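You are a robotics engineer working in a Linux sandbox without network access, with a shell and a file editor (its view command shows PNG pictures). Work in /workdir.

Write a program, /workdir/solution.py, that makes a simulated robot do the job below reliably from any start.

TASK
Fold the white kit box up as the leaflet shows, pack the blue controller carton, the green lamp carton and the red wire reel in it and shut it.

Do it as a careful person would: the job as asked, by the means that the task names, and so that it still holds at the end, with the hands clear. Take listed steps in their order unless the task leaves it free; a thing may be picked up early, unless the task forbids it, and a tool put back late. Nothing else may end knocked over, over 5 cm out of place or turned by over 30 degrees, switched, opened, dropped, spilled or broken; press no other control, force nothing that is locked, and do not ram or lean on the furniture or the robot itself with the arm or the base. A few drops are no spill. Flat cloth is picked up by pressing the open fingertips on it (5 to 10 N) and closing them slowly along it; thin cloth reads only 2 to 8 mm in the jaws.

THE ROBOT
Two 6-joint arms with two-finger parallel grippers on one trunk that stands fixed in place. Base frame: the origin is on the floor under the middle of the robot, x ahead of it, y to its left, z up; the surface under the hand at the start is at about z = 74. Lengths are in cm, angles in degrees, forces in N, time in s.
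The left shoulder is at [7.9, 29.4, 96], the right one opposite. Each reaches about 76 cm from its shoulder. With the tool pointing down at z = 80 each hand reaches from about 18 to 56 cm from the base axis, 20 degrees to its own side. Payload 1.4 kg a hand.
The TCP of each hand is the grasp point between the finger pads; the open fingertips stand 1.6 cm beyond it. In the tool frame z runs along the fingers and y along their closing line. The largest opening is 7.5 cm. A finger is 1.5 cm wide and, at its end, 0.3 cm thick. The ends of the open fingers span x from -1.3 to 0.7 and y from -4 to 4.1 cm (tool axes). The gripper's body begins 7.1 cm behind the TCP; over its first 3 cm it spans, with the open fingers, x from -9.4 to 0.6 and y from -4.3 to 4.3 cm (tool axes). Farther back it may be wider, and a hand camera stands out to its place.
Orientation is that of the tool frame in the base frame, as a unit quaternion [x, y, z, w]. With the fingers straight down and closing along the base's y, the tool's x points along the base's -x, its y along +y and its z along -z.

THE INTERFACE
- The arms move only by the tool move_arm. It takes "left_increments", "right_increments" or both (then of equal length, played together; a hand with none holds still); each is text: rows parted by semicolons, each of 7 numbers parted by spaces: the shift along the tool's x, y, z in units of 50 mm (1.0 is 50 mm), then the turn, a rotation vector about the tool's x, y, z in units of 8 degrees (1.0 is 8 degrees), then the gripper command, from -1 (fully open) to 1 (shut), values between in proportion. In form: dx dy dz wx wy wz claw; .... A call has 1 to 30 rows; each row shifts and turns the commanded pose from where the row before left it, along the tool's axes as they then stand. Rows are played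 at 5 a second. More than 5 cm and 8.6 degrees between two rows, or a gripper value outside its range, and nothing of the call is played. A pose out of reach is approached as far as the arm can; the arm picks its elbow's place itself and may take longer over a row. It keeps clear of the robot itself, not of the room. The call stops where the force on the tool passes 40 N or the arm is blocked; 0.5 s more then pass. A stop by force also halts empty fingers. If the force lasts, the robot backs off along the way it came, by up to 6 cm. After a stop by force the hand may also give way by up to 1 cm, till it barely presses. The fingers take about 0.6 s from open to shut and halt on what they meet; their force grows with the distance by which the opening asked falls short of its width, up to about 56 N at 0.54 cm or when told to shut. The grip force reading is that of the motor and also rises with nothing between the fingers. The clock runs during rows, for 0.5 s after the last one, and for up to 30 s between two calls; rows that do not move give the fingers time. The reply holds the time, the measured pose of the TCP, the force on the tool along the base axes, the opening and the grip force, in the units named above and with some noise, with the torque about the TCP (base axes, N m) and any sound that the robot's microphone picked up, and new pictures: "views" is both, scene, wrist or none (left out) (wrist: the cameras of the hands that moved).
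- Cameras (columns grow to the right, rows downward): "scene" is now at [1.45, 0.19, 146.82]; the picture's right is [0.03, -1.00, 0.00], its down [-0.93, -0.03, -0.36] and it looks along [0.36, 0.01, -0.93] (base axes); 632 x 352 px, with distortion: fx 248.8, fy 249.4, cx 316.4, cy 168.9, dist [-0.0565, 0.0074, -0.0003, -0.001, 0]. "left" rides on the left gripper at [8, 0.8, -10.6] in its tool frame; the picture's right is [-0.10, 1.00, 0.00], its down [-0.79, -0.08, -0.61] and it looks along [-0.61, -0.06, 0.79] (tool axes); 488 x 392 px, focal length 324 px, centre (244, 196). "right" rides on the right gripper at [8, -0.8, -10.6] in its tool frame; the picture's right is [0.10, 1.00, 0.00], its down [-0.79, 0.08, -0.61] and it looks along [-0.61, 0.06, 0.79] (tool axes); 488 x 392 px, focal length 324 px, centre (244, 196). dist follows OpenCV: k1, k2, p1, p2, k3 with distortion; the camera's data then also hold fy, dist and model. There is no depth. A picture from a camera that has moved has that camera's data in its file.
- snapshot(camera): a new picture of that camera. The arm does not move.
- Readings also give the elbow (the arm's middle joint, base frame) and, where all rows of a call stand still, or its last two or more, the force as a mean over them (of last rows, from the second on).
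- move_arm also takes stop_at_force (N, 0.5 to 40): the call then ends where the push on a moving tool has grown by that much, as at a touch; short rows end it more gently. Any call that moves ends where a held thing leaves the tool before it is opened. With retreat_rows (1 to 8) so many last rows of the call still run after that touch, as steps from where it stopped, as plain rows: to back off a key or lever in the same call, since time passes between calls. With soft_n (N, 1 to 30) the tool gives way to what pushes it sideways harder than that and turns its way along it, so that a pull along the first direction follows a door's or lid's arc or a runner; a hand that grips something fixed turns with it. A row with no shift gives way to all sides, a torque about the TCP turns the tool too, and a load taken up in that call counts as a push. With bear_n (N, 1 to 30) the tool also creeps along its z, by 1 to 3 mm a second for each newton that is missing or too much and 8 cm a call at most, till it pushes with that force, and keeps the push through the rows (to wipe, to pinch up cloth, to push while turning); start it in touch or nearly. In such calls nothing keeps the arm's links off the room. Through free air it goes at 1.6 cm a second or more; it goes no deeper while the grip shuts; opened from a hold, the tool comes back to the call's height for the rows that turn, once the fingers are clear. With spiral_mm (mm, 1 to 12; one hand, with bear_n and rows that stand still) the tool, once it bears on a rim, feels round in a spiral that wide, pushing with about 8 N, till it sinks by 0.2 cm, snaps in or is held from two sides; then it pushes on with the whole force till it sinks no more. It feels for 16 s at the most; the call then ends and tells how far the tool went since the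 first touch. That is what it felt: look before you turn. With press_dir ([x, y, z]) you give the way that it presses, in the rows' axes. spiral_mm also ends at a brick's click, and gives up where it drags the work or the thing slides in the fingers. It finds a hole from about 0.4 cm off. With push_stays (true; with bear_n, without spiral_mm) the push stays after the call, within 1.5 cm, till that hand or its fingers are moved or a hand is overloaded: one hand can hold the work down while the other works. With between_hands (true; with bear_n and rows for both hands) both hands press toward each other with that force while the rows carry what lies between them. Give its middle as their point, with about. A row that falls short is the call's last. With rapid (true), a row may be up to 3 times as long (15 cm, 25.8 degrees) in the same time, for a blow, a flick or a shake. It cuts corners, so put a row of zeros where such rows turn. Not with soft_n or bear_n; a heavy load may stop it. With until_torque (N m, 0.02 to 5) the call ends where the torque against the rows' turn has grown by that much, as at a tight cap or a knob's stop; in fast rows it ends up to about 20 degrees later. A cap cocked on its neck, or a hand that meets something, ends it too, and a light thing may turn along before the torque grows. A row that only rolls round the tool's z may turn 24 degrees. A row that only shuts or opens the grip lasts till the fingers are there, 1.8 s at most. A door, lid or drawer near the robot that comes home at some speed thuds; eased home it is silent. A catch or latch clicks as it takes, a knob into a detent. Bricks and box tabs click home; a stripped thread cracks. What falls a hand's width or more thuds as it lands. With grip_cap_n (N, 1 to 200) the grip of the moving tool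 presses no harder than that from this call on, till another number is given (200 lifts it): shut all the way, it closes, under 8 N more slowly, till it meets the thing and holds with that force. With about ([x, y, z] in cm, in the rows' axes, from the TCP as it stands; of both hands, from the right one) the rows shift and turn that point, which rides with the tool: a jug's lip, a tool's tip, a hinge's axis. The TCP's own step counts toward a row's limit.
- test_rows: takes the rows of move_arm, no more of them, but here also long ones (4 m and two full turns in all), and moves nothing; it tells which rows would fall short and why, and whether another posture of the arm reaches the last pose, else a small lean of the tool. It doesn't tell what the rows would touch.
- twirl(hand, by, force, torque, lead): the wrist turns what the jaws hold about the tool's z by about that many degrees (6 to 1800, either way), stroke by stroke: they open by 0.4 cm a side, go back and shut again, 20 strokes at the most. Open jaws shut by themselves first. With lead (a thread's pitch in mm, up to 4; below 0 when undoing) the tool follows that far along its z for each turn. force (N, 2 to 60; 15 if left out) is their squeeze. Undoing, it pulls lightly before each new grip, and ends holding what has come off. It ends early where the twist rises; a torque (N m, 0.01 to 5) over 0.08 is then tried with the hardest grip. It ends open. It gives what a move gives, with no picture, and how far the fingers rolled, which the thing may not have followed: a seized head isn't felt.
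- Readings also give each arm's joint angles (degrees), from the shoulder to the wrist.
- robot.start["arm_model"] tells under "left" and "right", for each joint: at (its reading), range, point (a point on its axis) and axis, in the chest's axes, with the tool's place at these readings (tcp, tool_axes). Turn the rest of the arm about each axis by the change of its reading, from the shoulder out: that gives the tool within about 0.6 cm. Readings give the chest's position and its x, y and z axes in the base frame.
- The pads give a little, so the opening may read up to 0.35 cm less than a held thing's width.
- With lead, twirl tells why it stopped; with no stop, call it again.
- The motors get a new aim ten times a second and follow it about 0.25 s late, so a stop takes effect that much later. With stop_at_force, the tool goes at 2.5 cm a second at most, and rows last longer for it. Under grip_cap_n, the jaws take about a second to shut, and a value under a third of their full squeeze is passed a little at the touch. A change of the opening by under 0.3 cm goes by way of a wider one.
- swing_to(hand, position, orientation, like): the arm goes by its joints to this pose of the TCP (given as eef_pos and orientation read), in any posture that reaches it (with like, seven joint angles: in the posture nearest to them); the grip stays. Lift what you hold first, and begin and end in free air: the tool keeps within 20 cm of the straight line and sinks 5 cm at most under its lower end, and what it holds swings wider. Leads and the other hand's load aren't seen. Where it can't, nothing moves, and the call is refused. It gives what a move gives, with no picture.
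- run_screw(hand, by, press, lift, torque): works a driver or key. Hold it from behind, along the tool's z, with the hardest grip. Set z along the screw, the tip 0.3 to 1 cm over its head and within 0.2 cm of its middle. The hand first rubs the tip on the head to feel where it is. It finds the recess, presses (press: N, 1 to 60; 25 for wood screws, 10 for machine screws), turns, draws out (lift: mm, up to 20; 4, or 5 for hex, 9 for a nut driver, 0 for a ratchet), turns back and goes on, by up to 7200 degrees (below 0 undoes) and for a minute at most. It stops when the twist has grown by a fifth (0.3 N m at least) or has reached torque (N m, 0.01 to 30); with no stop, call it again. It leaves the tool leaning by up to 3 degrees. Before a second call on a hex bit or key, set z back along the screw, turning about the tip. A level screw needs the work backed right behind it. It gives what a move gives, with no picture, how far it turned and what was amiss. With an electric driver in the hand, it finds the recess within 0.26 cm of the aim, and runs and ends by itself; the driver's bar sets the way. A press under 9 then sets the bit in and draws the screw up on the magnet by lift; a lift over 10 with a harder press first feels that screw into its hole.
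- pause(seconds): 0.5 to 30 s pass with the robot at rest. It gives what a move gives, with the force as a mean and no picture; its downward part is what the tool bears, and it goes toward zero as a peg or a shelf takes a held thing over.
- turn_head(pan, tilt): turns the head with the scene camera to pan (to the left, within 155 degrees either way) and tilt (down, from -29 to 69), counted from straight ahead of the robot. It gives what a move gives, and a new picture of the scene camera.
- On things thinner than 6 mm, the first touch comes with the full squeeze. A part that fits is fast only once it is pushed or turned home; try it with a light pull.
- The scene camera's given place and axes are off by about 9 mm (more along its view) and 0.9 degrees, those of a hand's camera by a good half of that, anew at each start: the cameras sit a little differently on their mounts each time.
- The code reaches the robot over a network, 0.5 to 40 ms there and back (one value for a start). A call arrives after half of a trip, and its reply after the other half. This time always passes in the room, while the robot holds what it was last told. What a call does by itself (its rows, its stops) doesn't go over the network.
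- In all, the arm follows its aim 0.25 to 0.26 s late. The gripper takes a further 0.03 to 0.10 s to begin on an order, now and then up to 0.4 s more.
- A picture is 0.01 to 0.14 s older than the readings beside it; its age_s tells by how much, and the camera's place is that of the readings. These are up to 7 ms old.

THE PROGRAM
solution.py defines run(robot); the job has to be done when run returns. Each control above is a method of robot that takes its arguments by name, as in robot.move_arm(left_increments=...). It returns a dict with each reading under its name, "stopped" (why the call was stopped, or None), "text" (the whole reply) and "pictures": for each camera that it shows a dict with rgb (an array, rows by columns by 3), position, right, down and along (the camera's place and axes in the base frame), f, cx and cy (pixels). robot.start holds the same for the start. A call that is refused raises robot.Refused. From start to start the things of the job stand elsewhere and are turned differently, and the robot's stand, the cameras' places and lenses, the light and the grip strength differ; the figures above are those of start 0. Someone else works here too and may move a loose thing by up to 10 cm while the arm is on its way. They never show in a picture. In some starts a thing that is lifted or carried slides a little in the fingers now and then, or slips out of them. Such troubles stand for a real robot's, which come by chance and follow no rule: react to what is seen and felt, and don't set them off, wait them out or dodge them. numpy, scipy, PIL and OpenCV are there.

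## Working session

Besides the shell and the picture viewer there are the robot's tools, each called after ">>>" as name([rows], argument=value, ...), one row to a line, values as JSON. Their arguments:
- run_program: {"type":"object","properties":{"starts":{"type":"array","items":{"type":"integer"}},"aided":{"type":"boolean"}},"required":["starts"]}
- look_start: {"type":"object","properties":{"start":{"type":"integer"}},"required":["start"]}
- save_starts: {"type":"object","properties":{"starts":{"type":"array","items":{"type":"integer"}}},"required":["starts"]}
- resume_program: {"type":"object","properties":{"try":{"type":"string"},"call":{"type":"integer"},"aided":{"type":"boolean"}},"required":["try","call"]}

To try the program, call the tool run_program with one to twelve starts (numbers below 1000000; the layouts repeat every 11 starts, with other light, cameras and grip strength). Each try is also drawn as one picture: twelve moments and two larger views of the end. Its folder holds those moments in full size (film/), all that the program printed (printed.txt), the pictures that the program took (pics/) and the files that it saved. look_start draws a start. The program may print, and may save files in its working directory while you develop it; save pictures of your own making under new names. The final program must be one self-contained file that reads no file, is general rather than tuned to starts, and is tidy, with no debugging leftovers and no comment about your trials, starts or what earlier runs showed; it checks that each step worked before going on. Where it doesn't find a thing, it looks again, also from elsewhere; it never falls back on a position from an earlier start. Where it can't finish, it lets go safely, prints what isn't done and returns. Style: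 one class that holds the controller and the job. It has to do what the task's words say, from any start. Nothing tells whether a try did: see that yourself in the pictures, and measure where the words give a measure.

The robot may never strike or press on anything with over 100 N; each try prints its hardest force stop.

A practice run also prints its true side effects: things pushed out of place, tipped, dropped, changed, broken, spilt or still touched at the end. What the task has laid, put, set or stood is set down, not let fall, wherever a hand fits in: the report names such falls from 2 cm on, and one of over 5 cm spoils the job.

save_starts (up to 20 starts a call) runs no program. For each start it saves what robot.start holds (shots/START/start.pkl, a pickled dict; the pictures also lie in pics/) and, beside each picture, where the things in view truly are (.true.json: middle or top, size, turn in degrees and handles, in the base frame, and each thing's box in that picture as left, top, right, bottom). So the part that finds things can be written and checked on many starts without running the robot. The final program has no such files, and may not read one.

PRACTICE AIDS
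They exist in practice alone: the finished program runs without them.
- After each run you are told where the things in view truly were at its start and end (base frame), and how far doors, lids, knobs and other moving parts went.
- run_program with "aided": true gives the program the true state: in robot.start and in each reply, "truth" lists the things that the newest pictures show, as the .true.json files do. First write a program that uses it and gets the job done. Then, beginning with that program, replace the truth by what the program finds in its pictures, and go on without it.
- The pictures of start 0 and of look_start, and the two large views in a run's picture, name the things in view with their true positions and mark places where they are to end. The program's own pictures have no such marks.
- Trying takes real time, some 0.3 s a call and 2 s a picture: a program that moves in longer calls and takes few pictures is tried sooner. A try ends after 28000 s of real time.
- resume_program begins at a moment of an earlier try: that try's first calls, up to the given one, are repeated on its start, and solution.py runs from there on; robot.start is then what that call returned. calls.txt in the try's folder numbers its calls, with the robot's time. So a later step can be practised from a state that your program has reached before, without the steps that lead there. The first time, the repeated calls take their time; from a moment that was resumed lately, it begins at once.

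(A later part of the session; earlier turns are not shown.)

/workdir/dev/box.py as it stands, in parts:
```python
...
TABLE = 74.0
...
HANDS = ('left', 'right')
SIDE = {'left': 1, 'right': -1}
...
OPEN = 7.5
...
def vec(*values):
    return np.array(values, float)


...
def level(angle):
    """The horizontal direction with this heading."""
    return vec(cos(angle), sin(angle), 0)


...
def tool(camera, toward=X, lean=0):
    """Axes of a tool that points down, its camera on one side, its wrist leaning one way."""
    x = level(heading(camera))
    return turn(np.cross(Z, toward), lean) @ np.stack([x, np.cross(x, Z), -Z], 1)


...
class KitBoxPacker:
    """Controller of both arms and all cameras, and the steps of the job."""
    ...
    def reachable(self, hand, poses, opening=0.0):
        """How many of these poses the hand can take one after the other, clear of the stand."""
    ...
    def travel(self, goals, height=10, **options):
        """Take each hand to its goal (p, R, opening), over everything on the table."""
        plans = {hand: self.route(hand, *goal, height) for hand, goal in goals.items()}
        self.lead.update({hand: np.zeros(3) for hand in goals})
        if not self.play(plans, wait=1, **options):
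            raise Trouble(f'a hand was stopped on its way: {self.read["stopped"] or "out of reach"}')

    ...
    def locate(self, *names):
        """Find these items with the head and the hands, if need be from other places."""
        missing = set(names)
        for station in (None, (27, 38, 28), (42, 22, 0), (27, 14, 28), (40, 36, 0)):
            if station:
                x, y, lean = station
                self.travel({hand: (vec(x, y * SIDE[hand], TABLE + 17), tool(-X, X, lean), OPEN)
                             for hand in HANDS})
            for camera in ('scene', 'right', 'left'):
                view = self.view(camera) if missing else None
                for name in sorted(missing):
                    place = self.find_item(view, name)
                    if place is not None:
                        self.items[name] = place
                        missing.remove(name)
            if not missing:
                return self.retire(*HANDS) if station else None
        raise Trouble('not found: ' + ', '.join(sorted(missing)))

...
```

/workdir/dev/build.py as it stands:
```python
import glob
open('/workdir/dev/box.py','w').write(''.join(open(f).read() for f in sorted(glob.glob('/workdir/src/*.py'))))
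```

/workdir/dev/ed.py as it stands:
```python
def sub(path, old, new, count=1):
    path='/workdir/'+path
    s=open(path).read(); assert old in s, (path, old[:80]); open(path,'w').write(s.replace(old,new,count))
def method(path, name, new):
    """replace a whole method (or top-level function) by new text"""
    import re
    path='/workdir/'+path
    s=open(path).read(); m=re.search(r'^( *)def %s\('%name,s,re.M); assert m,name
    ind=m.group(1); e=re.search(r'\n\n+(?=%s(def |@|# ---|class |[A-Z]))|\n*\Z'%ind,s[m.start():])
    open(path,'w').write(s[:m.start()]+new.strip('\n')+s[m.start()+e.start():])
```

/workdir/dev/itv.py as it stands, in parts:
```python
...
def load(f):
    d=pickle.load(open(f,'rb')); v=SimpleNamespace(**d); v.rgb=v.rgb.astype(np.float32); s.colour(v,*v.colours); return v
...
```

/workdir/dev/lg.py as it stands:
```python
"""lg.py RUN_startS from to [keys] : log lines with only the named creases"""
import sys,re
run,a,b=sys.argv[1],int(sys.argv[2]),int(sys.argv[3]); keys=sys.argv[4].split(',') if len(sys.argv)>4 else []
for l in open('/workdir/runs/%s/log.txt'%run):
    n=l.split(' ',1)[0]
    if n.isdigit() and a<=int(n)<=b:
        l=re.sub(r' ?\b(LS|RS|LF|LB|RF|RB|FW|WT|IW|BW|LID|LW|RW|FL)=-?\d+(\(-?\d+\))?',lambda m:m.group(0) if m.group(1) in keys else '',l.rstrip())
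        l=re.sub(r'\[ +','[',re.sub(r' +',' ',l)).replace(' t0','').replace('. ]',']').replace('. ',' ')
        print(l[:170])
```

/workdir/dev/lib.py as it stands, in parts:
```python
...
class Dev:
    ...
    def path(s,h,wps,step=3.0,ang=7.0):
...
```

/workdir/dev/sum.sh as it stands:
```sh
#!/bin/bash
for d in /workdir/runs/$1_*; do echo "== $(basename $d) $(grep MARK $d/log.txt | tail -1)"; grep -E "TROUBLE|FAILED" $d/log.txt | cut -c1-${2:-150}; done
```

```bash
cd /workdir; cat > /tmp/c.py <<'E'
import sys,glob,pickle,re; sys.path.insert(0,'/workdir/dev')
from box import *
S=[]
for d in sorted(glob.glob('runs/07[1-3]_*')):
    f=sorted(glob.glob(d+'/ck*.pkl'))
    if not f: continue
    s=KitBoxPacker.__new__(KitBoxPacker); s.__dict__.update(pickle.load(open(f[0],'rb'))); S.append(s)
for x,y,z,c,l in [(27,38,17,0,15),(27,38,12,0,22),(27,14,12,0,22),(27,14,17,0,15),(27,26,17,90,0),(27,26,17,-90,0),(27,30,17,-90,0),(27,22,17,90,0),(27,30,17,80,0),(27,30,17,-80,0)]:
    print(x,y,z,c,l,sum(s.reachable(h,[(vec(x,y*SIDE[h],TABLE+z),tool(level(180+SIDE[h]*c),X,l))],OPEN) for s in S for h in HANDS),'of',2*len(S))
E
python3 /tmp/c.py
```

```text
27 38 17 0 15 26 of 26
27 38 12 0 22 26 of 26
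27 14 12 0 22 26 of 26
27 14 17 0 15 26 of 26
27 26 17 90 0 26 of 26
27 26 17 -90 0 26 of 26
27 30 17 -90 0 26 of 26
27 22 17 90 0 26 of 26
27 30 17 80 0 26 of 26
27 30 17 -80 0 26 of 26
```

```bash
cd /workdir; cat > /tmp/e3.py <<'E'
import sys; sys.path.insert(0,'/workdir/dev')
from ed import *
sub('src/d_items.py','''        for station in (None, (27, 38, 28), (42, 22, 0), (27, 14, 28), (40, 36, 0)):
            if station:
                x, y, lean = station
                self.travel({hand: (vec(x, y * SIDE[hand], TABLE + 17), tool(-X, X, lean), OPEN)
                             for hand in HANDS})
''','''        for station in (None, (27, 38, 0), (27, 24, 90), (42, 22, 0), (27, 26, -90)):
            if station:
                x, y, roll = station
                self.travel({hand: (vec(x, y * SIDE[hand], TABLE + 17), tool(level(180 + roll * SIDE[hand])), OPEN)
                             for hand in HANDS})
''')
E
python3 /tmp/e3.py; python3 dev/build.py; cp dev/box.py dev/box_074.py; tail -5 dev/box.py
```

```text
                step()
            except Trouble as trouble:
                print(f'Stopped: {trouble}. Not done: ' + '; '.join(text for text, _ in steps[done:]) + '.')
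                return
        print('The kit box is folded, packed and shut.')
```

>>> run_program(starts=[16,21,24,22,23,25], aided=true)

```text
start 16: the program ran to its end; ended at 1408 s after 865 calls; force stops 2, the hardest at 40 N; side effects: none; picture: runs/074_start16/film.png
truly, at the start (base frame, cm): white kit box middle [43.0, 6.1, 74.1], turned -113.0 degrees; blue controller carton middle [37.4, 38.9, 74.9], turned 71.0 degrees; white kit box inside top [43.1, 6.0, 74.3], turned -113.0 degrees; green lamp carton middle [31.7, -10.3, 74.9], turned 168.0 degrees; red wire reel middle [46.1, -22.6, 74.9], turned -59.0 degrees; white kit box right side middle [38.6, -4.3, 74.1], turned to -0.0 degrees (shut 90.0, open 0.0); white kit box right front ear middle [30.1, -0.7, 74.1], turned to -0.0 degrees (shut 90.0, open 0.0); white kit box right back ear middle [47.1, -7.8, 74.1], turned to 0.0 degrees (shut 90.0, open 0.0); white kit box inner wall middle [29.2, 11.9, 74.1], turned to -0.0 degrees (shut 90.0, open 0.0); white kit box wall top middle [31.8, 10.8, 74.1], turned to -0.0 degrees (shut 90.0, open 0.0); white kit box front wall middle [34.4, 9.7, 74.1], turned to -0.0 degrees (shut 90.0, open 0.0); white kit box left front ear middle [38.8, 20.0, 74.1], turned to -0.0 degrees (shut 90.0, open 0.0); white kit box left side middle [47.3, 16.4, 74.1], turned to -0.0 degrees (shut 90.0, open 0.0); white kit box right lid wing middle [55.9, -10.3, 74.1], turned to 0.0 degrees (shut 90.0, open 0.0); white kit box back wall middle [51.5, 2.5, 74.1], turned to -0.0 degrees (shut 90.0, open 0.0); white kit box left back ear middle [55.8, 12.9, 74.1], turned to 0.0 degrees (shut 90.0, open 0.0)
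truly, at the end (base frame, cm): white kit box middle [36.3, 1.1, 74.1], turned 178.0 degrees; blue controller carton middle [40.1, 0.8, 75.2], turned -91.0 degrees; white kit box inside top [36.3, 0.9, 74.3], turned 178.0 degrees; green lamp carton middle [33.2, 3.3, 75.2], turned 178.0 degrees; red wire reel middle [32.8, -2.1, 75.2], turned 37.0 degrees; white kit box wall top middle [36.4, 7.4, 79.3], turned to 77.2 degrees (shut 90.0, open 0.0); white kit box front wall middle [36.5, 7.8, 76.7], turned to 89.6 degrees (shut 90.0, open 0.0); white kit box inner wall middle [36.4, 7.1, 76.9], turned to 101.8 degrees (shut 90.0, open 0.0); white kit box lid flap middle [36.4, 6.6, 77.0], turned to 86.5 degrees (shut 90.0, open 0.0); white kit box back wall middle [36.1, -5.7, 76.7], turned to 87.6 degrees (shut 90.0, open 0.0); white kit box right back ear middle [30.3, -5.1, 76.7], turned to 89.5 degrees (shut 90.0, open 0.0); white kit box left back ear middle [41.9, -5.4, 76.6], turned to 89.5 degrees (shut 90.0, open 0.0); white kit box lid middle [36.3, 0.4, 79.2], turned to 93.2 degrees (shut 90.0, open 0.0); white kit box right side middle [27.6, 1.3, 76.7], turned to 89.8 degrees (shut 90.0, open 0.0); white kit box right lid wing middle [28.1, 0.9, 77.3], turned to 89.6 degrees (shut 90.0, open 0.0); white kit box left lid wing middle [44.2, 0.5, 77.3], turned to 97.1 degrees (shut 90.0, open 0.0)
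truly, parts that move: white kit box right side turns from 90 (shut) to 0 (open) degrees: -0 at the start, -0 to 157.9 on the way, 89.8 at the end; white kit box right front ear turns from 90 (shut) to 0 (open) degrees: -0 at the start, -68.1 to 159.2 on the way, 90.7 at the end; white kit box right back ear turns from 90 (shut) to 0 (open) degrees: 0 at the start, -68.1 to 159.1 on the way, 89.5 at the end; white kit box inner wall turns from 90 (shut) to 0 (open) degrees: -0 at the start, -0 to 108.4 on the way, 101.8 at the end; white kit box wall top turns from 90 (shut) to 0 (open) degrees: -0 at the start, -1.8 to 87.1 on the way, 77.2 at the end; white kit box front wall turns from 90 (shut) to 0 (open) degrees: -0 at the start, -0.2 to 91 on the way, 89.6 at the end; white kit box left front ear turns from 90 (shut) to 0 (open) degrees: -0 at the start, -40.3 to 156.3 on the way, 89.6 at the end; white kit box left side turns from 90 (shut) to 0 (open) degrees: -0 at the start, -0 to 150 on the way, 91.1 at the end

start 21: the program ran to its end; ended at 1494 s after 970 calls; force stops 1, the hardest at 40 N; side effects: none; picture: runs/074_start21/film.png
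truly, at the start (base frame, cm): white kit box middle [41.7, -10.6, 74.1], turned -49.0 degrees; blue controller carton middle [23.9, 26.0, 74.9], turned -136.0 degrees; white kit box inside top [41.8, -10.5, 74.3], turned -49.0 degrees; green lamp carton middle [31.6, -44.0, 74.9], turned -171.0 degrees; red wire reel middle [43.5, -38.0, 74.9], turned -107.0 degrees; white kit box inner wall middle [30.3, -20.4, 74.1], turned to -0.0 degrees (shut 90.0, open 0.0); white kit box wall top middle [32.5, -18.5, 74.1], turned to -0.0 degrees (shut 90.0, open 0.0); white kit box front wall middle [34.6, -16.6, 74.1], turned to -0.0 degrees (shut 90.0, open 0.0); white kit box right front ear middle [41.9, -25.2, 74.1], turned to -0.0 degrees (shut 90.0, open 0.0); white kit box left front ear middle [27.4, -8.1, 74.1], turned to -0.0 degrees (shut 90.0, open 0.0); white kit box right side middle [49.0, -19.2, 74.1], turned to -0.0 degrees (shut 90.0, open 0.0); white kit box left side middle [34.4, -2.1, 74.1], turned to -0.0 degrees (shut 90.0, open 0.0); white kit box back wall middle [48.7, -4.6, 74.1], turned to -0.0 degrees (shut 90.0, open 0.0); white kit box right back ear middle [55.9, -13.2, 74.1], turned to 0.0 degrees (shut 90.0, open 0.0); white kit box left lid wing middle [49.0, 8.9, 74.1], turned to 0.0 degrees (shut 90.0, open 0.0); white kit box left back ear middle [41.4, 3.8, 74.1], turned to 0.0 degrees (shut 90.0, open 0.0)
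truly, at the end (base frame, cm): white kit box middle [36.1, 1.9, 74.1], turned 179.0 degrees; blue controller carton middle [40.1, 1.4, 75.2], turned 90.0 degrees; white kit box inside top [36.1, 1.8, 74.3], turned 179.0 degrees; green lamp carton middle [32.9, 4.2, 75.2], turned 179.0 degrees; red wire reel middle [33.0, -1.0, 75.2], turned -7.0 degrees; white kit box wall top middle [36.2, 8.3, 79.3], turned to 84.8 degrees (shut 90.0, open 0.0); white kit box front wall middle [36.2, 8.6, 76.7], turned to 89.5 degrees (shut 90.0, open 0.0); white kit box inner wall middle [36.2, 7.9, 76.8], turned to 94.3 degrees (shut 90.0, open 0.0); white kit box lid flap middle [36.2, 7.5, 76.7], turned to 85.2 degrees (shut 90.0, open 0.0); white kit box back wall middle [36.1, -4.8, 76.7], turned to 87.7 degrees (shut 90.0, open 0.0); white kit box right back ear middle [30.3, -4.3, 76.7], turned to 89.5 degrees (shut 90.0, open 0.0); white kit box lid middle [36.1, 1.2, 79.0], turned to 94.6 degrees (shut 90.0, open 0.0); white kit box left back ear middle [41.9, -4.5, 76.7], turned to 89.5 degrees (shut 90.0, open 0.0); white kit box right side middle [27.5, 2.0, 76.7], turned to 89.7 degrees (shut 90.0, open 0.0); white kit box left side middle [44.8, 1.8, 76.7], turned to 89.9 degrees (shut 90.0, open 0.0); white kit box left lid wing middle [44.3, 1.4, 77.1], turned to 92.1 degrees (shut 90.0, open 0.0)
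truly, parts that move: white kit box inner wall turns from 90 (shut) to 0 (open) degrees: -0 at the start, -0 to 105.9 on the way, 94.3 at the end; white kit box wall top turns from 90 (shut) to 0 (open) degrees: -0 at the start, -1.2 to 84.9 on the way, 84.8 at the end; white kit box front wall turns from 90 (shut) to 0 (open) degrees: -0 at the start, -3.2 to 91.2 on the way, 89.5 at the end; white kit box right front ear turns from 90 (shut) to 0 (open) degrees: -0 at the start, -65.7 to 158.1 on the way, 89.6 at the end; white kit box left front ear turns from 90 (shut) to 0 (open) degrees: -0 at the start, -44.1 to 157 on the way, 90.5 at the end; white kit box right side turns from 90 (shut) to 0 (open) degrees: -0 at the start, -0 to 157.2 on the way, 89.7 at the end; white kit box left side turns from 90 (shut) to 0 (open) degrees: -0 at the start, -0 to 150.9 on the way, 89.9 at the end; white kit box back wall turns from 90 (shut) to 0 (open) degrees: -0 at the start, -1.9 to 90.5 on the way, 87.7 at the end

start 24: the program ran to its end; ended at 1603 s after 1004 calls; force stops 1, the hardest at 40 N; side effects: none; picture: runs/074_start24/film.png
truly, at the start (base frame, cm): white kit box middle [37.2, 7.1, 74.1], turned -94.0 degrees; blue controller carton middle [22.4, 28.5, 74.9], turned -149.0 degrees; white kit box inside top [37.4, 7.1, 74.3], turned -94.0 degrees; green lamp carton middle [21.4, -28.6, 74.9], turned -104.0 degrees; red wire reel middle [54.5, -27.0, 74.9], turned -81.0 degrees; white kit box right side middle [36.5, -4.1, 74.1], turned to -0.0 degrees (shut 90.0, open 0.0); white kit box front wall middle [28.0, 7.7, 74.1], turned to -0.0 degrees (shut 90.0, open 0.0); white kit box right back ear middle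 [45.7, -4.7, 74.1], turned to 0.0 degrees (shut 90.0, open 0.0); white kit box right front ear middle [27.3, -3.5, 74.1], turned to -0.0 degrees (shut 90.0, open 0.0); white kit box wall top middle [25.1, 7.8, 74.1], turned to -0.0 degrees (shut 90.0, open 0.0); white kit box left front ear middle [28.7, 18.8, 74.1], turned to -0.0 degrees (shut 90.0, open 0.0); white kit box inner wall middle [22.3, 8.0, 74.1], turned to -0.0 degrees (shut 90.0, open 0.0); white kit box left side middle [37.9, 18.3, 74.1], turned to -0.0 degrees (shut 90.0, open 0.0); white kit box back wall middle [46.4, 6.5, 74.1], turned to -0.0 degrees (shut 90.0, open 0.0); white kit box left back ear middle [47.1, 17.7, 74.1], turned to 0.0 degrees (shut 90.0, open 0.0); white kit box right lid wing middle [54.8, -4.1, 74.1], turned to 0.0 degrees (shut 90.0, open 0.0)
truly, at the end (base frame, cm): white kit box middle [35.6, 3.0, 74.1], turned 178.0 degrees; blue controller carton middle [39.5, 2.4, 75.2], turned 88.0 degrees; white kit box inside top [35.6, 2.8, 74.3], turned 178.0 degrees; green lamp carton middle [32.4, 5.2, 75.2], turned 178.0 degrees; red wire reel middle [31.6, 0.4, 75.2], turned -70.0 degrees; white kit box wall top middle [35.8, 9.3, 79.3], turned to 79.3 degrees (shut 90.0, open 0.0); white kit box front wall middle [35.8, 9.6, 76.7], turned to 89.5 degrees (shut 90.0, open 0.0); white kit box inner wall middle [35.7, 8.9, 76.9], turned to 99.8 degrees (shut 90.0, open 0.0); white kit box lid flap middle [35.7, 8.5, 76.9], turned to 86.1 degrees (shut 90.0, open 0.0); white kit box back wall middle [35.3, -3.8, 76.7], turned to 87.6 degrees (shut 90.0, open 0.0); white kit box right back ear middle [29.6, -3.2, 76.7], turned to 89.4 degrees (shut 90.0, open 0.0);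 white kit box left back ear middle [41.2, -3.6, 76.7], turned to 89.5 degrees (shut 90.0, open 0.0); white kit box lid middle [35.5, 2.3, 79.1], turned to 93.7 degrees (shut 90.0, open 0.0); white kit box right side middle [26.9, 3.2, 76.7], turned to 89.6 degrees (shut 90.0, open 0.0); white kit box right lid wing middle [27.3, 2.8, 77.2], turned to 88.0 degrees (shut 90.0, open 0.0); white kit box left side middle [44.2, 2.7, 76.7], turned to 89.8 degrees (shut 90.0, open 0.0)
truly, parts that move: white kit box right side turns from 90 (shut) to 0 (open) degrees: -0 at the start, -0 to 154 on the way, 89.6 at the end; white kit box front wall turns from 90 (shut) to 0 (open) degrees: -0 at the start, -0.3 to 90.7 on the way, 89.5 at the end; white kit box right back ear turns from 90 (shut) to 0 (open) degrees: 0 at the start, -55.2 to 158.8 on the way, 89.4 at the end; white kit box right front ear turns from 90 (shut) to 0 (open) degrees: -0 at the start, -55.2 to 158.5 on the way, 89.8 at the end; white kit box wall top turns from 90 (shut) to 0 (open) degrees: -0 at the start, -1.6 to 97.3 on the way, 79.3 at the end; white kit box left front ear turns from 90 (shut) to 0 (open) degrees: -0 at the start, -45.6 to 156.1 on the way, 89.6 at the end; white kit box inner wall turns from 90 (shut) to 0 (open) degrees: -0 at the start, -0 to 101.6 on the way, 99.8 at the end; white kit box left side turns from 90 (shut) to 0 (open) degrees: -0 at the start, -0 to 151.3 on the way, 89.8 at the end

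start 22: the program ran to its end; ended at 1557 s after 971 calls; force stops 0; side effects: none; picture: runs/074_start22/film.png
truly, at the start (base frame, cm): white kit box middle [41.4, 5.3, 74.1], turned -72.0 degrees; blue controller carton middle [48.2, 29.4, 74.9], turned 101.0 degrees; white kit box inside top [41.6, 5.4, 74.3], turned -72.0 degrees; green lamp carton middle [53.8, -11.6, 74.9], turned 55.0 degrees; red wire reel middle [38.1, -16.1, 74.9], turned -119.0 degrees; white kit box right front ear middle [36.0, -8.2, 74.1], turned to -0.0 degrees (shut 90.0, open 0.0); white kit box inner wall middle [27.1, 0.8, 74.1], turned to -0.0 degrees (shut 90.0, open 0.0); white kit box wall top middle [29.9, 1.7, 74.1], turned to -0.0 degrees (shut 90.0, open 0.0); white kit box front wall middle [32.6, 2.5, 74.1], turned to -0.0 degrees (shut 90.0, open 0.0); white kit box right side middle [44.8, -5.4, 74.1], turned to -0.0 degrees (shut 90.0, open 0.0); white kit box left front ear middle [29.2, 13.2, 74.1], turned to -0.0 degrees (shut 90.0, open 0.0); white kit box left side middle [38.0, 16.0, 74.1], turned to -0.0 degrees (shut 90.0, open 0.0); white kit box right back ear middle [53.5, -2.6, 74.1], turned to 0.0 degrees (shut 90.0, open 0.0); white kit box back wall middle [50.2, 8.1, 74.1], turned to -0.0 degrees (shut 90.0, open 0.0); white kit box left back ear middle [46.8, 18.8, 74.1], turned to 0.0 degrees (shut 90.0, open 0.0); white kit box right lid wing middle [61.8, 1.2, 74.1], turned to 0.0 degrees (shut 90.0, open 0.0)
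truly, at the end (base frame, cm): white kit box middle [35.8, 2.4, 74.1], turned 179.0 degrees; blue controller carton middle [40.1, 4.3, 75.2], turned 89.0 degrees; white kit box inside top [35.8, 2.2, 74.3], turned 179.0 degrees; green lamp carton middle [32.8, 6.3, 75.2], turned -1.0 degrees; red wire reel middle [32.5, 2.0, 75.2], turned -45.0 degrees; white kit box lid flap middle [35.5, -22.4, 76.1], turned to 71.0 degrees (shut 90.0, open 0.0); white kit box right lid wing middle [27.4, -15.8, 76.0], turned to 89.4 degrees (shut 90.0, open 0.0); white kit box lid middle [35.6, -15.6, 74.2], turned to -0.0 degrees (shut 90.0, open 0.0); white kit box left lid wing middle [43.7, -16.0, 76.0], turned to 91.7 degrees (shut 90.0, open 0.0); white kit box wall top middle [35.9, 8.7, 79.2], turned to 94.0 degrees (shut 90.0, open 0.0); white kit box front wall middle [35.9, 9.0, 76.7], turned to 89.5 degrees (shut 90.0, open 0.0); white kit box inner wall middle [35.9, 8.3, 76.7], turned to 85.2 degrees (shut 90.0, open 0.0); white kit box back wall middle [35.7, -6.9, 74.2], turned to 0.0 degrees (shut 90.0, open 0.0); white kit box right back ear middle [29.9, -4.0, 76.7], turned to 87.5 degrees (shut 90.0, open 0.0); white kit box left back ear middle [41.5, -4.2, 76.7], turned to 87.4 degrees (shut 90.0, open 0.0); white kit box right side middle [27.2, 2.5, 76.7], turned to 89.8 degrees (shut 90.0, open 0.0)
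truly, parts that move: white kit box right front ear turns from 90 (shut) to 0 (open) degrees: -0 at the start, -33.1 to 157.6 on the way, 89.6 at the end; white kit box inner wall turns from 90 (shut) to 0 (open) degrees: -0 at the start, -0 to 109.1 on the way, 85.2 at the end; white kit box wall top turns from 90 (shut) to 0 (open) degrees: -0 at the start, -0.7 to 95.1 on the way, 94 at the end; white kit box front wall turns from 90 (shut) to 0 (open) degrees: -0 at the start, -1 to 91.4 on the way, 89.5 at the end; white kit box right side turns from 90 (shut) to 0 (open) degrees: -0 at the start, -0 to 148.2 on the way, 89.8 at the end; white kit box left front ear turns from 90 (shut) to 0 (open) degrees: -0 at the start, -64.8 to 158 on the way, 89.6 at the end; white kit box left side turns from 90 (shut) to 0 (open) degrees: -0 at the start, -0 to 156.9 on the way, 89.9 at the end; white kit box right back ear turns from 90 (shut) to 0 (open) degrees: 0 at the start, -33.1 to 160.3 on the way, 87.5 at the end

start 23: the program ran to its end; ended at 1568 s after 1016 calls; force stops 2, the hardest at 40 N; side effects: none; picture: runs/074_start23/film.png
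truly, at the start (base frame, cm): white kit box middle [33.1, 9.7, 74.1], turned -116.0 degrees; blue controller carton middle [40.9, 30.3, 74.9], turned -129.0 degrees; white kit box inside top [33.2, 9.6, 74.3], turned -116.0 degrees; green lamp carton middle [27.9, -28.6, 74.9], turned 153.0 degrees; red wire reel middle [37.9, -25.2, 74.9], turned -120.0 degrees; white kit box front wall middle [24.8, 13.8, 74.1], turned to -0.0 degrees (shut 90.0, open 0.0); white kit box right back ear middle [36.4, -4.4, 74.1], turned to 0.0 degrees (shut 90.0, open 0.0); white kit box left side middle [38.0, 19.8, 74.1], turned to -0.0 degrees (shut 90.0, open 0.0); white kit box wall top middle [22.2, 15.0, 74.1], turned to -0.0 degrees (shut 90.0, open 0.0); white kit box left front ear middle [29.7, 23.8, 74.1], turned to -0.0 degrees (shut 90.0, open 0.0); white kit box back wall middle [41.4, 5.7, 74.1], turned to -0.0 degrees (shut 90.0, open 0.0); white kit box right side middle [28.2, -0.4, 74.1], turned to -0.0 degrees (shut 90.0, open 0.0); white kit box inner wall middle [19.6, 16.3, 74.1], turned to -0.0 degrees (shut 90.0, open 0.0); white kit box right lid wing middle [45.0, -7.3, 74.1], turned to 0.0 degrees (shut 90.0, open 0.0); white kit box left back ear middle [46.2, 15.8, 74.1], turned to 0.0 degrees (shut 90.0, open 0.0); white kit box right front ear middle [19.8, 3.7, 74.1], turned to -0.0 degrees (shut 90.0, open 0.0)
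truly, at the end (base frame, cm): white kit box middle [36.5, 9.2, 74.1], turned 176.0 degrees; blue controller carton middle [40.2, 8.3, 75.2], turned 87.0 degrees; white kit box inside top [36.5, 9.0, 74.3], turned 176.0 degrees; green lamp carton middle [34.1, 11.2, 75.2], turned 176.0 degrees; red wire reel middle [33.2, 6.7, 75.2], turned -30.0 degrees; white kit box wall top middle [37.0, 15.5, 79.3], turned to 75.6 degrees (shut 90.0, open 0.0); white kit box front wall middle [37.0, 15.8, 76.7], turned to 89.6 degrees (shut 90.0, open 0.0); white kit box inner wall middle [36.9, 15.1, 76.9], turned to 103.3 degrees (shut 90.0, open 0.0); white kit box right side middle [27.9, 9.7, 76.7], turned to 88.6 degrees (shut 90.0, open 0.0); white kit box left side middle [45.3, 8.6, 76.7], turned to 88.4 degrees (shut 90.0, open 0.0); white kit box lid flap middle [36.0, 0.5, 91.5], turned to 57.9 degrees (shut 90.0, open 0.0); white kit box right lid wing middle [27.8, 1.4, 84.6], turned to 90.7 degrees (shut 90.0, open 0.0); white kit box right back ear middle [30.3, 3.1, 76.8], turned to 87.1 degrees (shut 90.0, open 0.0); white kit box lid middle [35.9, -1.0, 84.2], turned to 37.8 degrees (shut 90.0, open 0.0); white kit box left lid wing middle [44.4, 0.3, 84.6], turned to 82.7 degrees (shut 90.0, open 0.0); white kit box left back ear middle [42.0, 2.3, 76.8], turned to 87.2 degrees (shut 90.0, open 0.0)
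truly, parts that move: white kit box front wall turns from 90 (shut) to 0 (open) degrees: -0 at the start, -4.9 to 91.3 on the way, 89.6 at the end; white kit box right back ear turns from 90 (shut) to 0 (open) degrees: 0 at the start, -69.6 to 157 on the way, 87.1 at the end; white kit box left side turns from 90 (shut) to 0 (open) degrees: -0 at the start, -0 to 153.8 on the way, 88.4 at the end; white kit box wall top turns from 90 (shut) to 0 (open) degrees: -0 at the start, -1.1 to 84.6 on the way, 75.6 at the end; white kit box left front ear turns from 90 (shut) to 0 (open) degrees: -0 at the start, -54.7 to 152.8 on the way, 89.6 at the end; white kit box back wall turns from 90 (shut) to 0 (open) degrees: -0 at the start, -1.5 to 90.7 on the way, 49.9 at the end; white kit box right side turns from 90 (shut) to 0 (open) degrees: -0 at the start, -0 to 158.3 on the way, 88.6 at the end; white kit box inner wall turns from 90 (shut) to 0 (open) degrees: -0 at the start, -0.1 to 108.8 on the way, 103.3 at the end
FAILED the box is not to be seen as expected

start 25: the program ran to its end; ended at 1488 s after 940 calls; force stops 0; side effects: none; picture: runs/074_start25/film.png
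truly, at the start (base frame, cm): white kit box middle [40.3, 4.3, 74.1], turned -65.0 degrees; blue controller carton middle [36.7, 26.3, 74.9], turned -105.0 degrees; white kit box inside top [40.5, 4.4, 74.3], turned -65.0 degrees; green lamp carton middle [39.8, -20.7, 74.9], turned -94.0 degrees; red wire reel middle [55.1, -15.4, 74.9], turned -40.0 degrees; white kit box right front ear middle [36.6, -9.7, 74.1], turned to -0.0 degrees (shut 90.0, open 0.0); white kit box left front ear middle [27.2, 10.6, 74.1], turned to -0.0 degrees (shut 90.0, open 0.0); white kit box wall top middle [29.3, -0.8, 74.1], turned to -0.0 degrees (shut 90.0, open 0.0); white kit box front wall middle [32.0, 0.5, 74.1], turned to -0.0 degrees (shut 90.0, open 0.0); white kit box inner wall middle [26.8, -1.9, 74.1], turned to -0.0 degrees (shut 90.0, open 0.0); white kit box left side middle [35.6, 14.5, 74.1], turned to -0.0 degrees (shut 90.0, open 0.0); white kit box right side middle [45.0, -5.9, 74.1], turned to -0.0 degrees (shut 90.0, open 0.0); white kit box left back ear middle [44.0, 18.3, 74.1], turned to 0.0 degrees (shut 90.0, open 0.0); white kit box back wall middle [48.7, 8.2, 74.1], turned to -0.0 degrees (shut 90.0, open 0.0); white kit box right back ear middle [53.4, -2.0, 74.1], turned to 0.0 degrees (shut 90.0, open 0.0); white kit box left lid wing middle [52.7, 21.1, 74.1], turned to 0.0 degrees (shut 90.0, open 0.0)
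truly, at the end (base frame, cm): white kit box middle [35.6, 2.0, 74.1], turned -180.0 degrees; blue controller carton middle [39.5, 1.6, 75.2], turned 90.0 degrees; white kit box inside top [35.6, 1.9, 74.3], turned -180.0 degrees; green lamp carton middle [32.3, 4.3, 75.2], turned -180.0 degrees; red wire reel middle [31.9, -1.0, 75.2], turned 154.0 degrees; white kit box wall top middle [35.6, 8.4, 79.3], turned to 77.7 degrees (shut 90.0, open 0.0); white kit box front wall middle [35.6, 8.7, 76.7], turned to 89.6 degrees (shut 90.0, open 0.0); white kit box inner wall middle [35.6, 8.0, 76.9], turned to 101.3 degrees (shut 90.0, open 0.0); white kit box lid flap middle [35.6, 7.6, 76.7], turned to 85.6 degrees (shut 90.0, open 0.0); white kit box back wall middle [35.6, -4.7, 76.7], turned to 87.6 degrees (shut 90.0, open 0.0); white kit box right back ear middle [29.8, -4.3, 76.7], turned to 89.5 degrees (shut 90.0, open 0.0); white kit box lid middle [35.6, 1.3, 79.0], turned to 94.2 degrees (shut 90.0, open 0.0); white kit box left back ear middle [41.4, -4.3, 76.7], turned to 89.5 degrees (shut 90.0, open 0.0); white kit box right side middle [26.9, 2.0, 76.7], turned to 89.8 degrees (shut 90.0, open 0.0); white kit box right lid wing middle [27.4, 1.5, 77.1], turned to 89.4 degrees (shut 90.0, open 0.0); white kit box left side middle [44.2, 2.1, 76.7], turned to 89.8 degrees (shut 90.0, open 0.0)
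truly, parts that move: white kit box right front ear turns from 90 (shut) to 0 (open) degrees: -0 at the start, -31.6 to 158.7 on the way, 89.6 at the end; white kit box left front ear turns from 90 (shut) to 0 (open) degrees: -0 at the start, -44.8 to 152.1 on the way, 89.6 at the end; white kit box wall top turns from 90 (shut) to 0 (open) degrees: -0 at the start, -0.8 to 88.9 on the way, 77.7 at the end; white kit box front wall turns from 90 (shut) to 0 (open) degrees: -0 at the start, -1.6 to 91.2 on the way, 89.6 at the end; white kit box inner wall turns from 90 (shut) to 0 (open) degrees: -0 at the start, -0 to 109.5 on the way, 101.3 at the end; white kit box left side turns from 90 (shut) to 0 (open) degrees: -0 at the start, -0 to 151.1 on the way, 89.8 at the end; white kit box right side turns from 90 (shut) to 0 (open) degrees: -0 at the start, -0 to 147.8 on the way, 89.8 at the end; white kit box left back ear turns from 90 (shut) to 0 (open) degrees: 0 at the start, -44.8 to 152.5 on the way, 89.5 at the end
```

```bash
cd /workdir; dev/sum.sh 074 140; n=$(grep "MARK 12" runs/074_start22/log.txt | cut -d' ' -f1); python3 dev/lg.py 074_start22 $n 999 BW,LID,FL | grep -v hardest | cut -c1-140 | awk 'NR<=34 || /look|TROUBLE|!/'
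```

```text
== 074_start16 865 MARK 13 shut the lid clock 1408.4 real 1124
65 TROUBLE the red wire reel has not arrived at the side ['clear_table', 'park']
428 TROUBLE the left hand was stopped: stopped in row 2 (left hand): the force on the tool passed its limit at 40 N (the readings are from a
431 TROUBLE the left hand cannot reach [33.8 12.4 84. ] ['fold_front', 'retire', 'travel', 'route', 'plan']
433 TROUBLE the left hand cannot reach [34.3 12.  84. ] ['fold_front', 'retire', 'travel', 'route', 'plan']
449 TROUBLE the left hand was stopped: stopped in row 5 (left hand): the force on the tool passed its limit at 40 N (the readings are from a
== 074_start21 970 MARK 13 shut the lid clock 1493.7 real 1228
== 074_start22 971 MARK 13 shut the lid clock 1556.5 real 1268
447 TROUBLE the left back ear does not stay in ['fold_ears']
820 TROUBLE a hand was stopped on its way: stopped in row 12 (left hand): the held thing left the tool; the commanded pose is now the measur
833 TROUBLE a hand was stopped on its way: stopped in row 12 (left hand): the held thing left the tool; the commanded pose is now the measur
== 074_start23 919 MARK 12 pack the red wire reel clock 1401.3 real 1146
58 TROUBLE the blue controller carton is not between the fingers ['clear_table', 'park', 'pick']
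289 TROUBLE the right hand was stopped: stopped in row 2 (right hand): the force on the tool passed its limit at 40 N (the readings are from
969 TROUBLE the right hand is held back ['shut_lid', 'swing_lid', 'steer']
1000 TROUBLE the right hand is held back ['shut_lid', 'swing_lid', 'steer']
1009 TROUBLE a hand was stopped on its way: stopped in row 15 (right hand): the force on the tool passed its limit at 40 N (the readings are
1014 TROUBLE the box is not to be seen as expected ['shut_lid', 'lid_angle', 'look', 'look']
1016 TROUBLE the box is not to be seen as expected ['shut_lid', 'lid_angle', 'look', 'look']
1016 FAILED Trouble('the box is not to be seen as expected') [('shut_lid', 1706), ('lid_angle', 1701), ('look', 46), ('look', 910)]
== 074_start24 1004 MARK 13 shut the lid clock 1603.3 real 1321
473 TROUBLE the left back ear does not stay in ['fold_ears']
== 074_start25 940 MARK 13 shut the lid clock 1487.6 real 1209
908 MARK 12 pack the red wire reel clock 1451.8 real 1183
909 look 0.75 box [35.8 2 -179.6] err [-0.3 -0.7 -0.6] FL=61
910 look 0.75 box [35.8 2 -179.6] err [-0.3 -0.7 -0.6] FL=60
911 approach/travel l[-0.3 -7.3 10.8] F[1 0 1] w0.0 FL=59 B36.1,2.7,-179
914 look l 0.68 box [35.9 2 -179.8] err [-0.2 -0.7 -0.8] FL=61
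915 hold/settle l[-0.5 -5.9 6.6] F[1 0 2] w0.0 FL=59 B36.1,2.7,-179
916 hold/settle l[-0.1 -6.2 6.4] F[-3 1 -1] w0.0 FL=59 B36.1,2.7,-179
917 hold/press l[-0.1 -6.3 5.5] F[0 1 1] w0.0 FL=59 B36.1,2.7,-179
918 hold/press l[0 -6.3 5.1] F[0 -2 21] w0.0 FL=59 B36.1,2.7,-179
919 hold/press l[0.1 -6.3 5] F[-1 -1 22] w0.0 FL=59 B36.1,2.7,-179
920 hold/press l[0.2 -6.4 4.9] F[0 -2 25] w0.0 FL=59 B36.1,2.7,-179
921 shut_lid/hold l[0 -6.2 5] F[0 -5 26] w0.0 FL=59 B36.1,2.6,-179
922 lift_lid/travel r[8.2 18.4 6.6] F[0 0 1] w3.5 FL=59 B36.0,2.6,-179
923 lift_lid/settle r[8.1 18.3 5.4] F[0 0 1] w3.5 FL=59 B36.0,2.6,-179
924 lift_lid/settle r[8.2 18.2 5.1] F[1 1 1] w3.5 FL=59 B36.0,2.6,-179
925 shut_lid/lift_lid r[8.3 18.2 1.8] F[0 0 2] w3.5 FL=59 B36.0,2.6,-179
926 lift_lid/grip r[8.3 18.1 1.7] F[0 0 1] w0.2 FL=59 B36.0,2.6,-179
927 shut_lid/lift_lid r[8.8 15 11.7] F[2 10 2] w0.2 LID=-13 FL=59 B35.9,3.1,179 t29
928 shut_lid/lift_lid l[0.4 -8.3 4.1] F[-1 -15 31] w0.0 r[9 15 11.8] F[1 9 3] w0.2 LID=-10 FL=59 B35.8,3.0,179 t30
929 shut_lid/lift_lid r[9 17.4 6.7] F[2 1 1] w0.2 LID=-6 FL=59 B35.8,2.2,179 t13
930 lift_lid/grip r[8.2 16.6 6.4] F[1 0 1] w3.0 FL=59 B35.8,2.0,179 t1
931 shut_lid/lift_lid FL=59 B35.8,2.0,179
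934 look r 0.42 box [35.7 0.9 174.4] err [-0.1 -1.1 -4.6] BW=14(-0) FL=61
935 shut_lid/swing_lid r[0.1 30.3 11.8] F[3 -1 0] w0.0 FL=59 B35.8,2.0,179
936 shut_lid/swing_lid r[0.5 22.8 0.9] F[-2 12 3] w0.0 FL=140 B35.8,2.3,179
937 shut_lid/swing_lid r[0.1 16.7 8.7] F[0 0 0] w7.5 FL=71 B35.8,2.4,179
938 follow/steer r[-0 13.8 9.4] F[3 0 2] w7.5 FL=71 B35.8,2.4,179
939 follow/steer r[0.2 11.3 10.1] F[-1 0 -2] w7.5 FL=71 B35.8,2.4,179
940 follow/steer r[0 9.3 10.6] F[2 2 0] w7.5 FL=71 B35.8,2.4,179
941 follow/steer r[-0 7.9 10.6] F[2 1 1] w7.5 FL=71 B35.8,2.4,179
942 follow/steer r[0.2 6.7 10] F[3 2 1] w7.5 FL=71 B35.8,2.4,179
943 follow/steer r[-0.2 5.5 9] F[2 2 2] w7.5 FL=71 B35.8,2.4,179
944 follow/steer r[0 4.7 8] F[0 1 1] w7.5 FL=71 B35.8,2.4,179
945 swing_lid/steer r[0.2 4 6.8] F[0 0 2] w7.5 FL=71 B35.8,2.4,179
970 look 0.57 box [35.6 1.4 175.6] err [-0.2 -1 -3.4] BW=97(0) LID=85(-0) FL=86(71)
```

```bash
cd /workdir; n=$(grep "MARK 12" runs/074_start23/log.txt | cut -d' ' -f1); python3 dev/lg.py 074_start23 $n 1020 BW,LID,FL | grep -v hardest | cut -c1-150 | head -90
```

```text
919 MARK 12 pack the red wire reel clock 1401.3 real 1146
920 look 0.89 box [36.6 1.5 -182.4] err [-1.2 0.2 -0.4] FL=61(58)
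921 look 0.89 box [36.6 1.5 -182.4] err [-1.2 0.2 -0.4] FL=61(58)
922 approach/travel l[0.2 -7.6 11] F[3 -1 0] w0.0 FL=58 B37.8,1.3,178
925 look l 0.81 box [36.7 1.5 -182.5] err [-1.1 0.2 -0.5] FL=61(58)
926 hold/settle l[0.1 -6.5 6.7] F[1 -1 2] w0.0 FL=58 B37.8,1.3,178
927 hold/settle l[0.1 -6.3 6.5] F[1 -1 1] w0.0 FL=58 B37.8,1.3,178
928 hold/press l[0.1 -6.3 5.6] F[0 -2 5] w0.0 FL=58 B37.8,1.3,178
929 hold/press l[0.2 -6.4 5.1] F[-1 -4 22] w0.0 FL=58 B37.8,1.3,178
930 hold/press l[0.4 -6.4 5] F[-2 -4 25] w0.0 FL=58 B37.8,1.3,178
931 shut_lid/hold l[0.3 -6.3 5.1] F[-3 -8 24] w0.0 FL=58 B37.8,1.3,178
932 lift_lid/travel r[7.8 17.7 6.6] F[0 0 2] w3.5 FL=58 B37.8,1.3,178
933 lift_lid/settle r[7.7 17.8 5.4] F[0 0 2] w3.5 FL=58 B37.8,1.3,178
934 lift_lid/settle r[8.2 18.1 5] F[-3 -3 -1] w3.5 FL=58 B37.8,1.3,178
935 shut_lid/lift_lid r[8.1 18.1 1.8] F[0 0 1] w3.5 FL=58 B37.8,1.3,178
936 lift_lid/grip r[8 18 1.7] F[0 -1 4] w0.3 FL=58 B37.8,1.2,178
937 shut_lid/lift_lid r[8 12.1 11.1] F[3 6 -4] w0.3 BW=41 LID=-2 FL=58 B37.7,0.9,178 t9
938 shut_lid/lift_lid l[0.3 -6.5 5.1] F[-2 -9 26] w0.0 r[8.1 12.1 11.2] F[1 5 -2] w0.3 BW=42 FL=58 B37.7,0.8,178 t9
939 shut_lid/lift_lid r[8 15.6 6.6] F[0 -3 0] w0.3 BW=22 LID=12 FL=58 B37.7,0.7,178
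940 lift_lid/grip r[7.8 15.9 6.6] F[0 -1 0] w3.0 BW=12 FL=58 B37.7,0.7,178
941 shut_lid/lift_lid BW=12 FL=58 B37.7,0.7,178
944 look r 0.75 box [36.5 0.8 -182.3] err [-1.2 0.1 -0.3] BW=10 FL=59
945 lift_lid/travel r[7.8 17.2 8.6] F[-1 1 2] w3.5 BW=12 FL=58 B37.7,0.7,178
946 lift_lid/settle r[7.8 17.2 7.5] F[0 1 0] w3.5 BW=12 FL=58 B37.6,0.7,178
947 lift_lid/settle r[8.2 17.6 7.1] F[-3 -2 0] w3.5 BW=12 FL=58 B37.6,0.7,178
948 shut_lid/lift_lid r[8.1 17.5 4] F[1 0 2] w3.5 BW=12 FL=58 B37.6,0.7,178
949 lift_lid/grip r[8.1 17.5 3.8] F[-2 -2 0] w0.3 BW=11 FL=58 B37.6,0.7,178
950 shut_lid/lift_lid r[8.1 12.2 11.1] F[3 4 -2] w0.3 BW=43 LID=-5 FL=58 B37.6,0.6,178 t8
951 shut_lid/lift_lid l[0.2 -6.9 5.1] F[0 -6 22] w0.0 r[8.1 12.1 11.1] F[1 4 -2] w0.3 BW=43 LID=-4 FL=58 B37.6,0.5,178 t8
952 shut_lid/lift_lid r[8.1 15.5 6.5] F[1 -1 2] w0.3 BW=22 LID=12 FL=58 B37.6,0.4,178
953 lift_lid/grip r[7.7 15.9 6.6] F[1 0 2] w3.0 BW=14 FL=58 B37.6,0.4,178
954 shut_lid/lift_lid BW=14 FL=58 B37.6,0.4,178
957 look r 0.73 box [36.5 0.6 -182.2] err [-1.1 0.2 -0.2] BW=13 FL=58
958 shut_lid/swing_lid r[-0.4 30.1 11.8] F[2 -1 0] w0.0 BW=14 FL=58 B37.6,0.4,178
959 shut_lid/swing_lid r[-0.2 21.1 1.8] F[-3 7 0] w0.0 BW=19 FL=58 B37.6,0.5,178
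960 shut_lid/swing_lid r[-0.6 16.5 8.9] F[0 1 0] w7.5 BW=54 LID=8 FL=58 B37.6,0.5,178 t1
961 follow/steer r[-0.5 13.6 9.5] F[-3 2 -2] w7.5 BW=66 LID=8 FL=58 B37.6,0.5,178
962 follow/steer r[-0.2 11.4 10.2] F[-3 1 0] w7.5 BW=76 LID=8 FL=58 B37.6,0.5,178 t1
963 follow/steer r[0.2 9.4 10.5] F[-2 2 -1] w7.5 BW=84 LID=8 FL=58 B37.6,0.5,178 t1
964 follow/steer r[-0 8 10.6] F[0 2 1] w7.5 BW=90 LID=8 FL=58 B37.6,0.5,178 t1
965 follow/steer r[-0 6.6 10.3] F[3 3 1] w7.5 BW=90 LID=18 FL=58 B37.6,0.5,178 t1
966 follow/steer r[-0 5.2 9.5] F[3 1 3] w7.5 BW=90 LID=29 FL=58 B37.6,0.5,178
967 follow/steer r[0 4.4 8.7] F[1 1 3] w7.5 BW=90 LID=37 FL=58 B37.6,0.5,178
968 swing_lid/steer r[-0.1 3.9 7.7] F[0 2 7] w7.5 BW=90 LID=44 FL=58 B37.6,0.5,178
969 swing_lid/steer r[-0 3.9 7.5] F[1 12 19] w7.5 BW=91 LID=43 FL=58 B37.6,0.5,178
969 TROUBLE the right hand is held back ['shut_lid', 'swing_lid', 'steer']
969 <lambda> r[-0 3.9 7.5] F[1 12 19] w7.5 BW=91 LID=43 FL=58 B37.6,0.5,178
970 back_off/withdraw r[-0.2 3.9 8] F[0 1 -1] w7.5 BW=91 LID=43 FL=58 B37.6,0.5,178
971 back_off/withdraw r[-0.8 9.6 12.9] F[-1 0 -2] w7.5 BW=71 LID=26 FL=58 B37.6,0.5,178
972 back_off/withdraw l[0.1 -6.4 5.5] F[-4 0 1] w0.0 BW=71 LID=26 FL=58 B37.6,0.5,178
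973 back_off/withdraw l[-0 -11 11.5] F[0 0 -2] w0.0 BW=71 LID=26 FL=58 B37.6,0.5,178
974 retire/travel BW=71 LID=26 FL=58 B37.6,0.5,178
975 retire/travel BW=47 LID=20 FL=58 B37.6,0.5,178
977 look 0.71 box [36.5 0.8 -181.8] err [-1.1 0.3 0.2] BW=58(47) LID=4(20) FL=64(58)
978 look 0.75 box [36.4 0.8 -181.9] err [-1.2 0.3 0.1] BW=56(47) LID=7(20) FL=64(58)
979 approach/travel l[0.2 -7.7 10.9] F[3 -1 1] w0.0 BW=47 LID=20 FL=58 B37.6,0.5,178
982 look l 0.59 box [36.5 0.7 -181.8] err [-1.1 0.2 0.2] BW=50(47) LID=15(20) FL=63(58)
983 hold/settle l[0.1 -6.5 6.7] F[-1 -1 1] w0.0 BW=47 LID=20 FL=58 B37.6,0.5,178
984 hold/settle l[0.1 -6.3 6.5] F[3 -2 1] w0.0 BW=47 LID=20 FL=58 B37.6,0.5,178
985 hold/press l[0 -6.3 5.5] F[0 -1 2] w0.0 BW=47 LID=20 FL=58 B37.6,0.5,178
986 hold/press l[0.2 -6.4 5.1] F[-1 -3 23] w0.0 BW=47 LID=20 FL=58 B37.6,0.5,178
987 hold/press l[0.3 -6.4 5] F[-1 -4 24] w0.0 BW=47 LID=20 FL=58 B37.6,0.5,178
988 shut_lid/hold l[0.2 -6.2 5.1] F[-2 -8 25] w0.0 BW=47 LID=20 FL=58 B37.6,0.5,178
989 shut_lid/swing_lid r[-0.3 30.1 11.9] F[2 -2 0] w0.0 BW=47 LID=20 FL=58 B37.6,0.5,178
990 shut_lid/swing_lid r[-0.2 20.8 1.9] F[-1 0 -2] w0.0 BW=47 LID=20 FL=58 B37.6,0.4,178
991 shut_lid/swing_lid r[-0.5 16.3 9] F[1 0 1] w7.5 BW=50 LID=20 FL=58 B37.6,0.4,178
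992 follow/steer r[-0.4 13.5 9.6] F[-2 0 -1] w7.5 BW=60 LID=21 FL=58 B37.6,0.4,178
993 follow/steer r[-0.1 11.4 10.3] F[-3 1 -3] w7.5 BW=68 LID=23 FL=58 B37.6,0.4,178
994 follow/steer r[0.1 9.3 10.7] F[-3 0 -2] w7.5 BW=76 LID=25 FL=58 B37.6,0.4,178
995 follow/steer r[0 8.1 10.7] F[3 2 0] w7.5 BW=80 LID=26 FL=58 B37.6,0.4,178
996 follow/steer r[-0 6.5 10.4] F[2 1 1] w7.5 BW=85 LID=29 FL=58 B37.6,0.4,178
997 follow/steer r[-0.1 5.3 9.5] F[2 2 2] w7.5 BW=89 LID=32 FL=58 B37.6,0.4,178
998 follow/steer r[-0 4.6 8.6] F[-1 1 2] w7.5 BW=90 LID=38 FL=58 B37.6,0.4,178
999 swing_lid/steer r[0 4 7.6] F[1 7 10] w7.5 BW=90 LID=45 FL=58 B37.6,0.4,178
1000 swing_lid/steer r[-0 4 7.5] F[0 13 20] w7.5 BW=91 LID=44 FL=58 B37.6,0.4,178
1000 TROUBLE the right hand is held back ['shut_lid', 'swing_lid', 'steer']
1000 <lambda> r[-0 4 7.5] F[0 13 20] w7.5 BW=91 LID=44 FL=58 B37.6,0.4,178
1001 back_off/withdraw r[-0.3 4.1 8] F[0 2 -2] w7.5 BW=91 LID=43 FL=58 B37.6,0.4,178
1002 back_off/withdraw r[-0.9 9.7 13] F[0 0 -1] w7.5 BW=71 LID=28 FL=58 B37.6,0.4,178
1003 back_off/withdraw l[0.1 -6.1 5.5] F[1 -2 2] w0.0 BW=71 LID=28 FL=58 B37.6,0.4,178
1004 back_off/withdraw l[-0.1 -10.5 11.5] F[0 1 -2] w0.0 BW=71 LID=27 FL=58 B37.6,0.4,178
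1005 retire/travel BW=71 LID=27 FL=58 B37.6,0.4,178
1006 retire/travel BW=48 LID=22 FL=58 B37.6,0.4,178
1008 look 0.71 box [36.4 0.6 178.4] err [-1.2 0.2 0.4] BW=97(48) LID=83(22) FL=86(58)
1009 ! stopped in row 15 (right hand): the force on the tool passed its limit at 40 N (the readings are from after the stop); the commanded pose is no
1009 shut_lid/travel r[0.1 -0 12.8] F[-2 0 6] w7.5 BW=44 LID=72 FL=58 B36.5,9.2,176
1009 TROUBLE a hand was stopped on its way: stopped in row 15 (right hand): the force on the tool passed its limit at 40 N (the readings are from afte
1009 <lambda> r[0.1 -0 12.8] F[-2 0 6] w7.5 BW=44 LID=72 FL=58 B36.5,9.2,176
1010 back_off/withdraw r[0.4 0.8 12.7] F[3 1 -1] w7.5 BW=59 LID=50 FL=58 B36.5,9.2,176
1011 back_off/withdraw BW=50 LID=38 FL=58 B36.5,9.2,176
```

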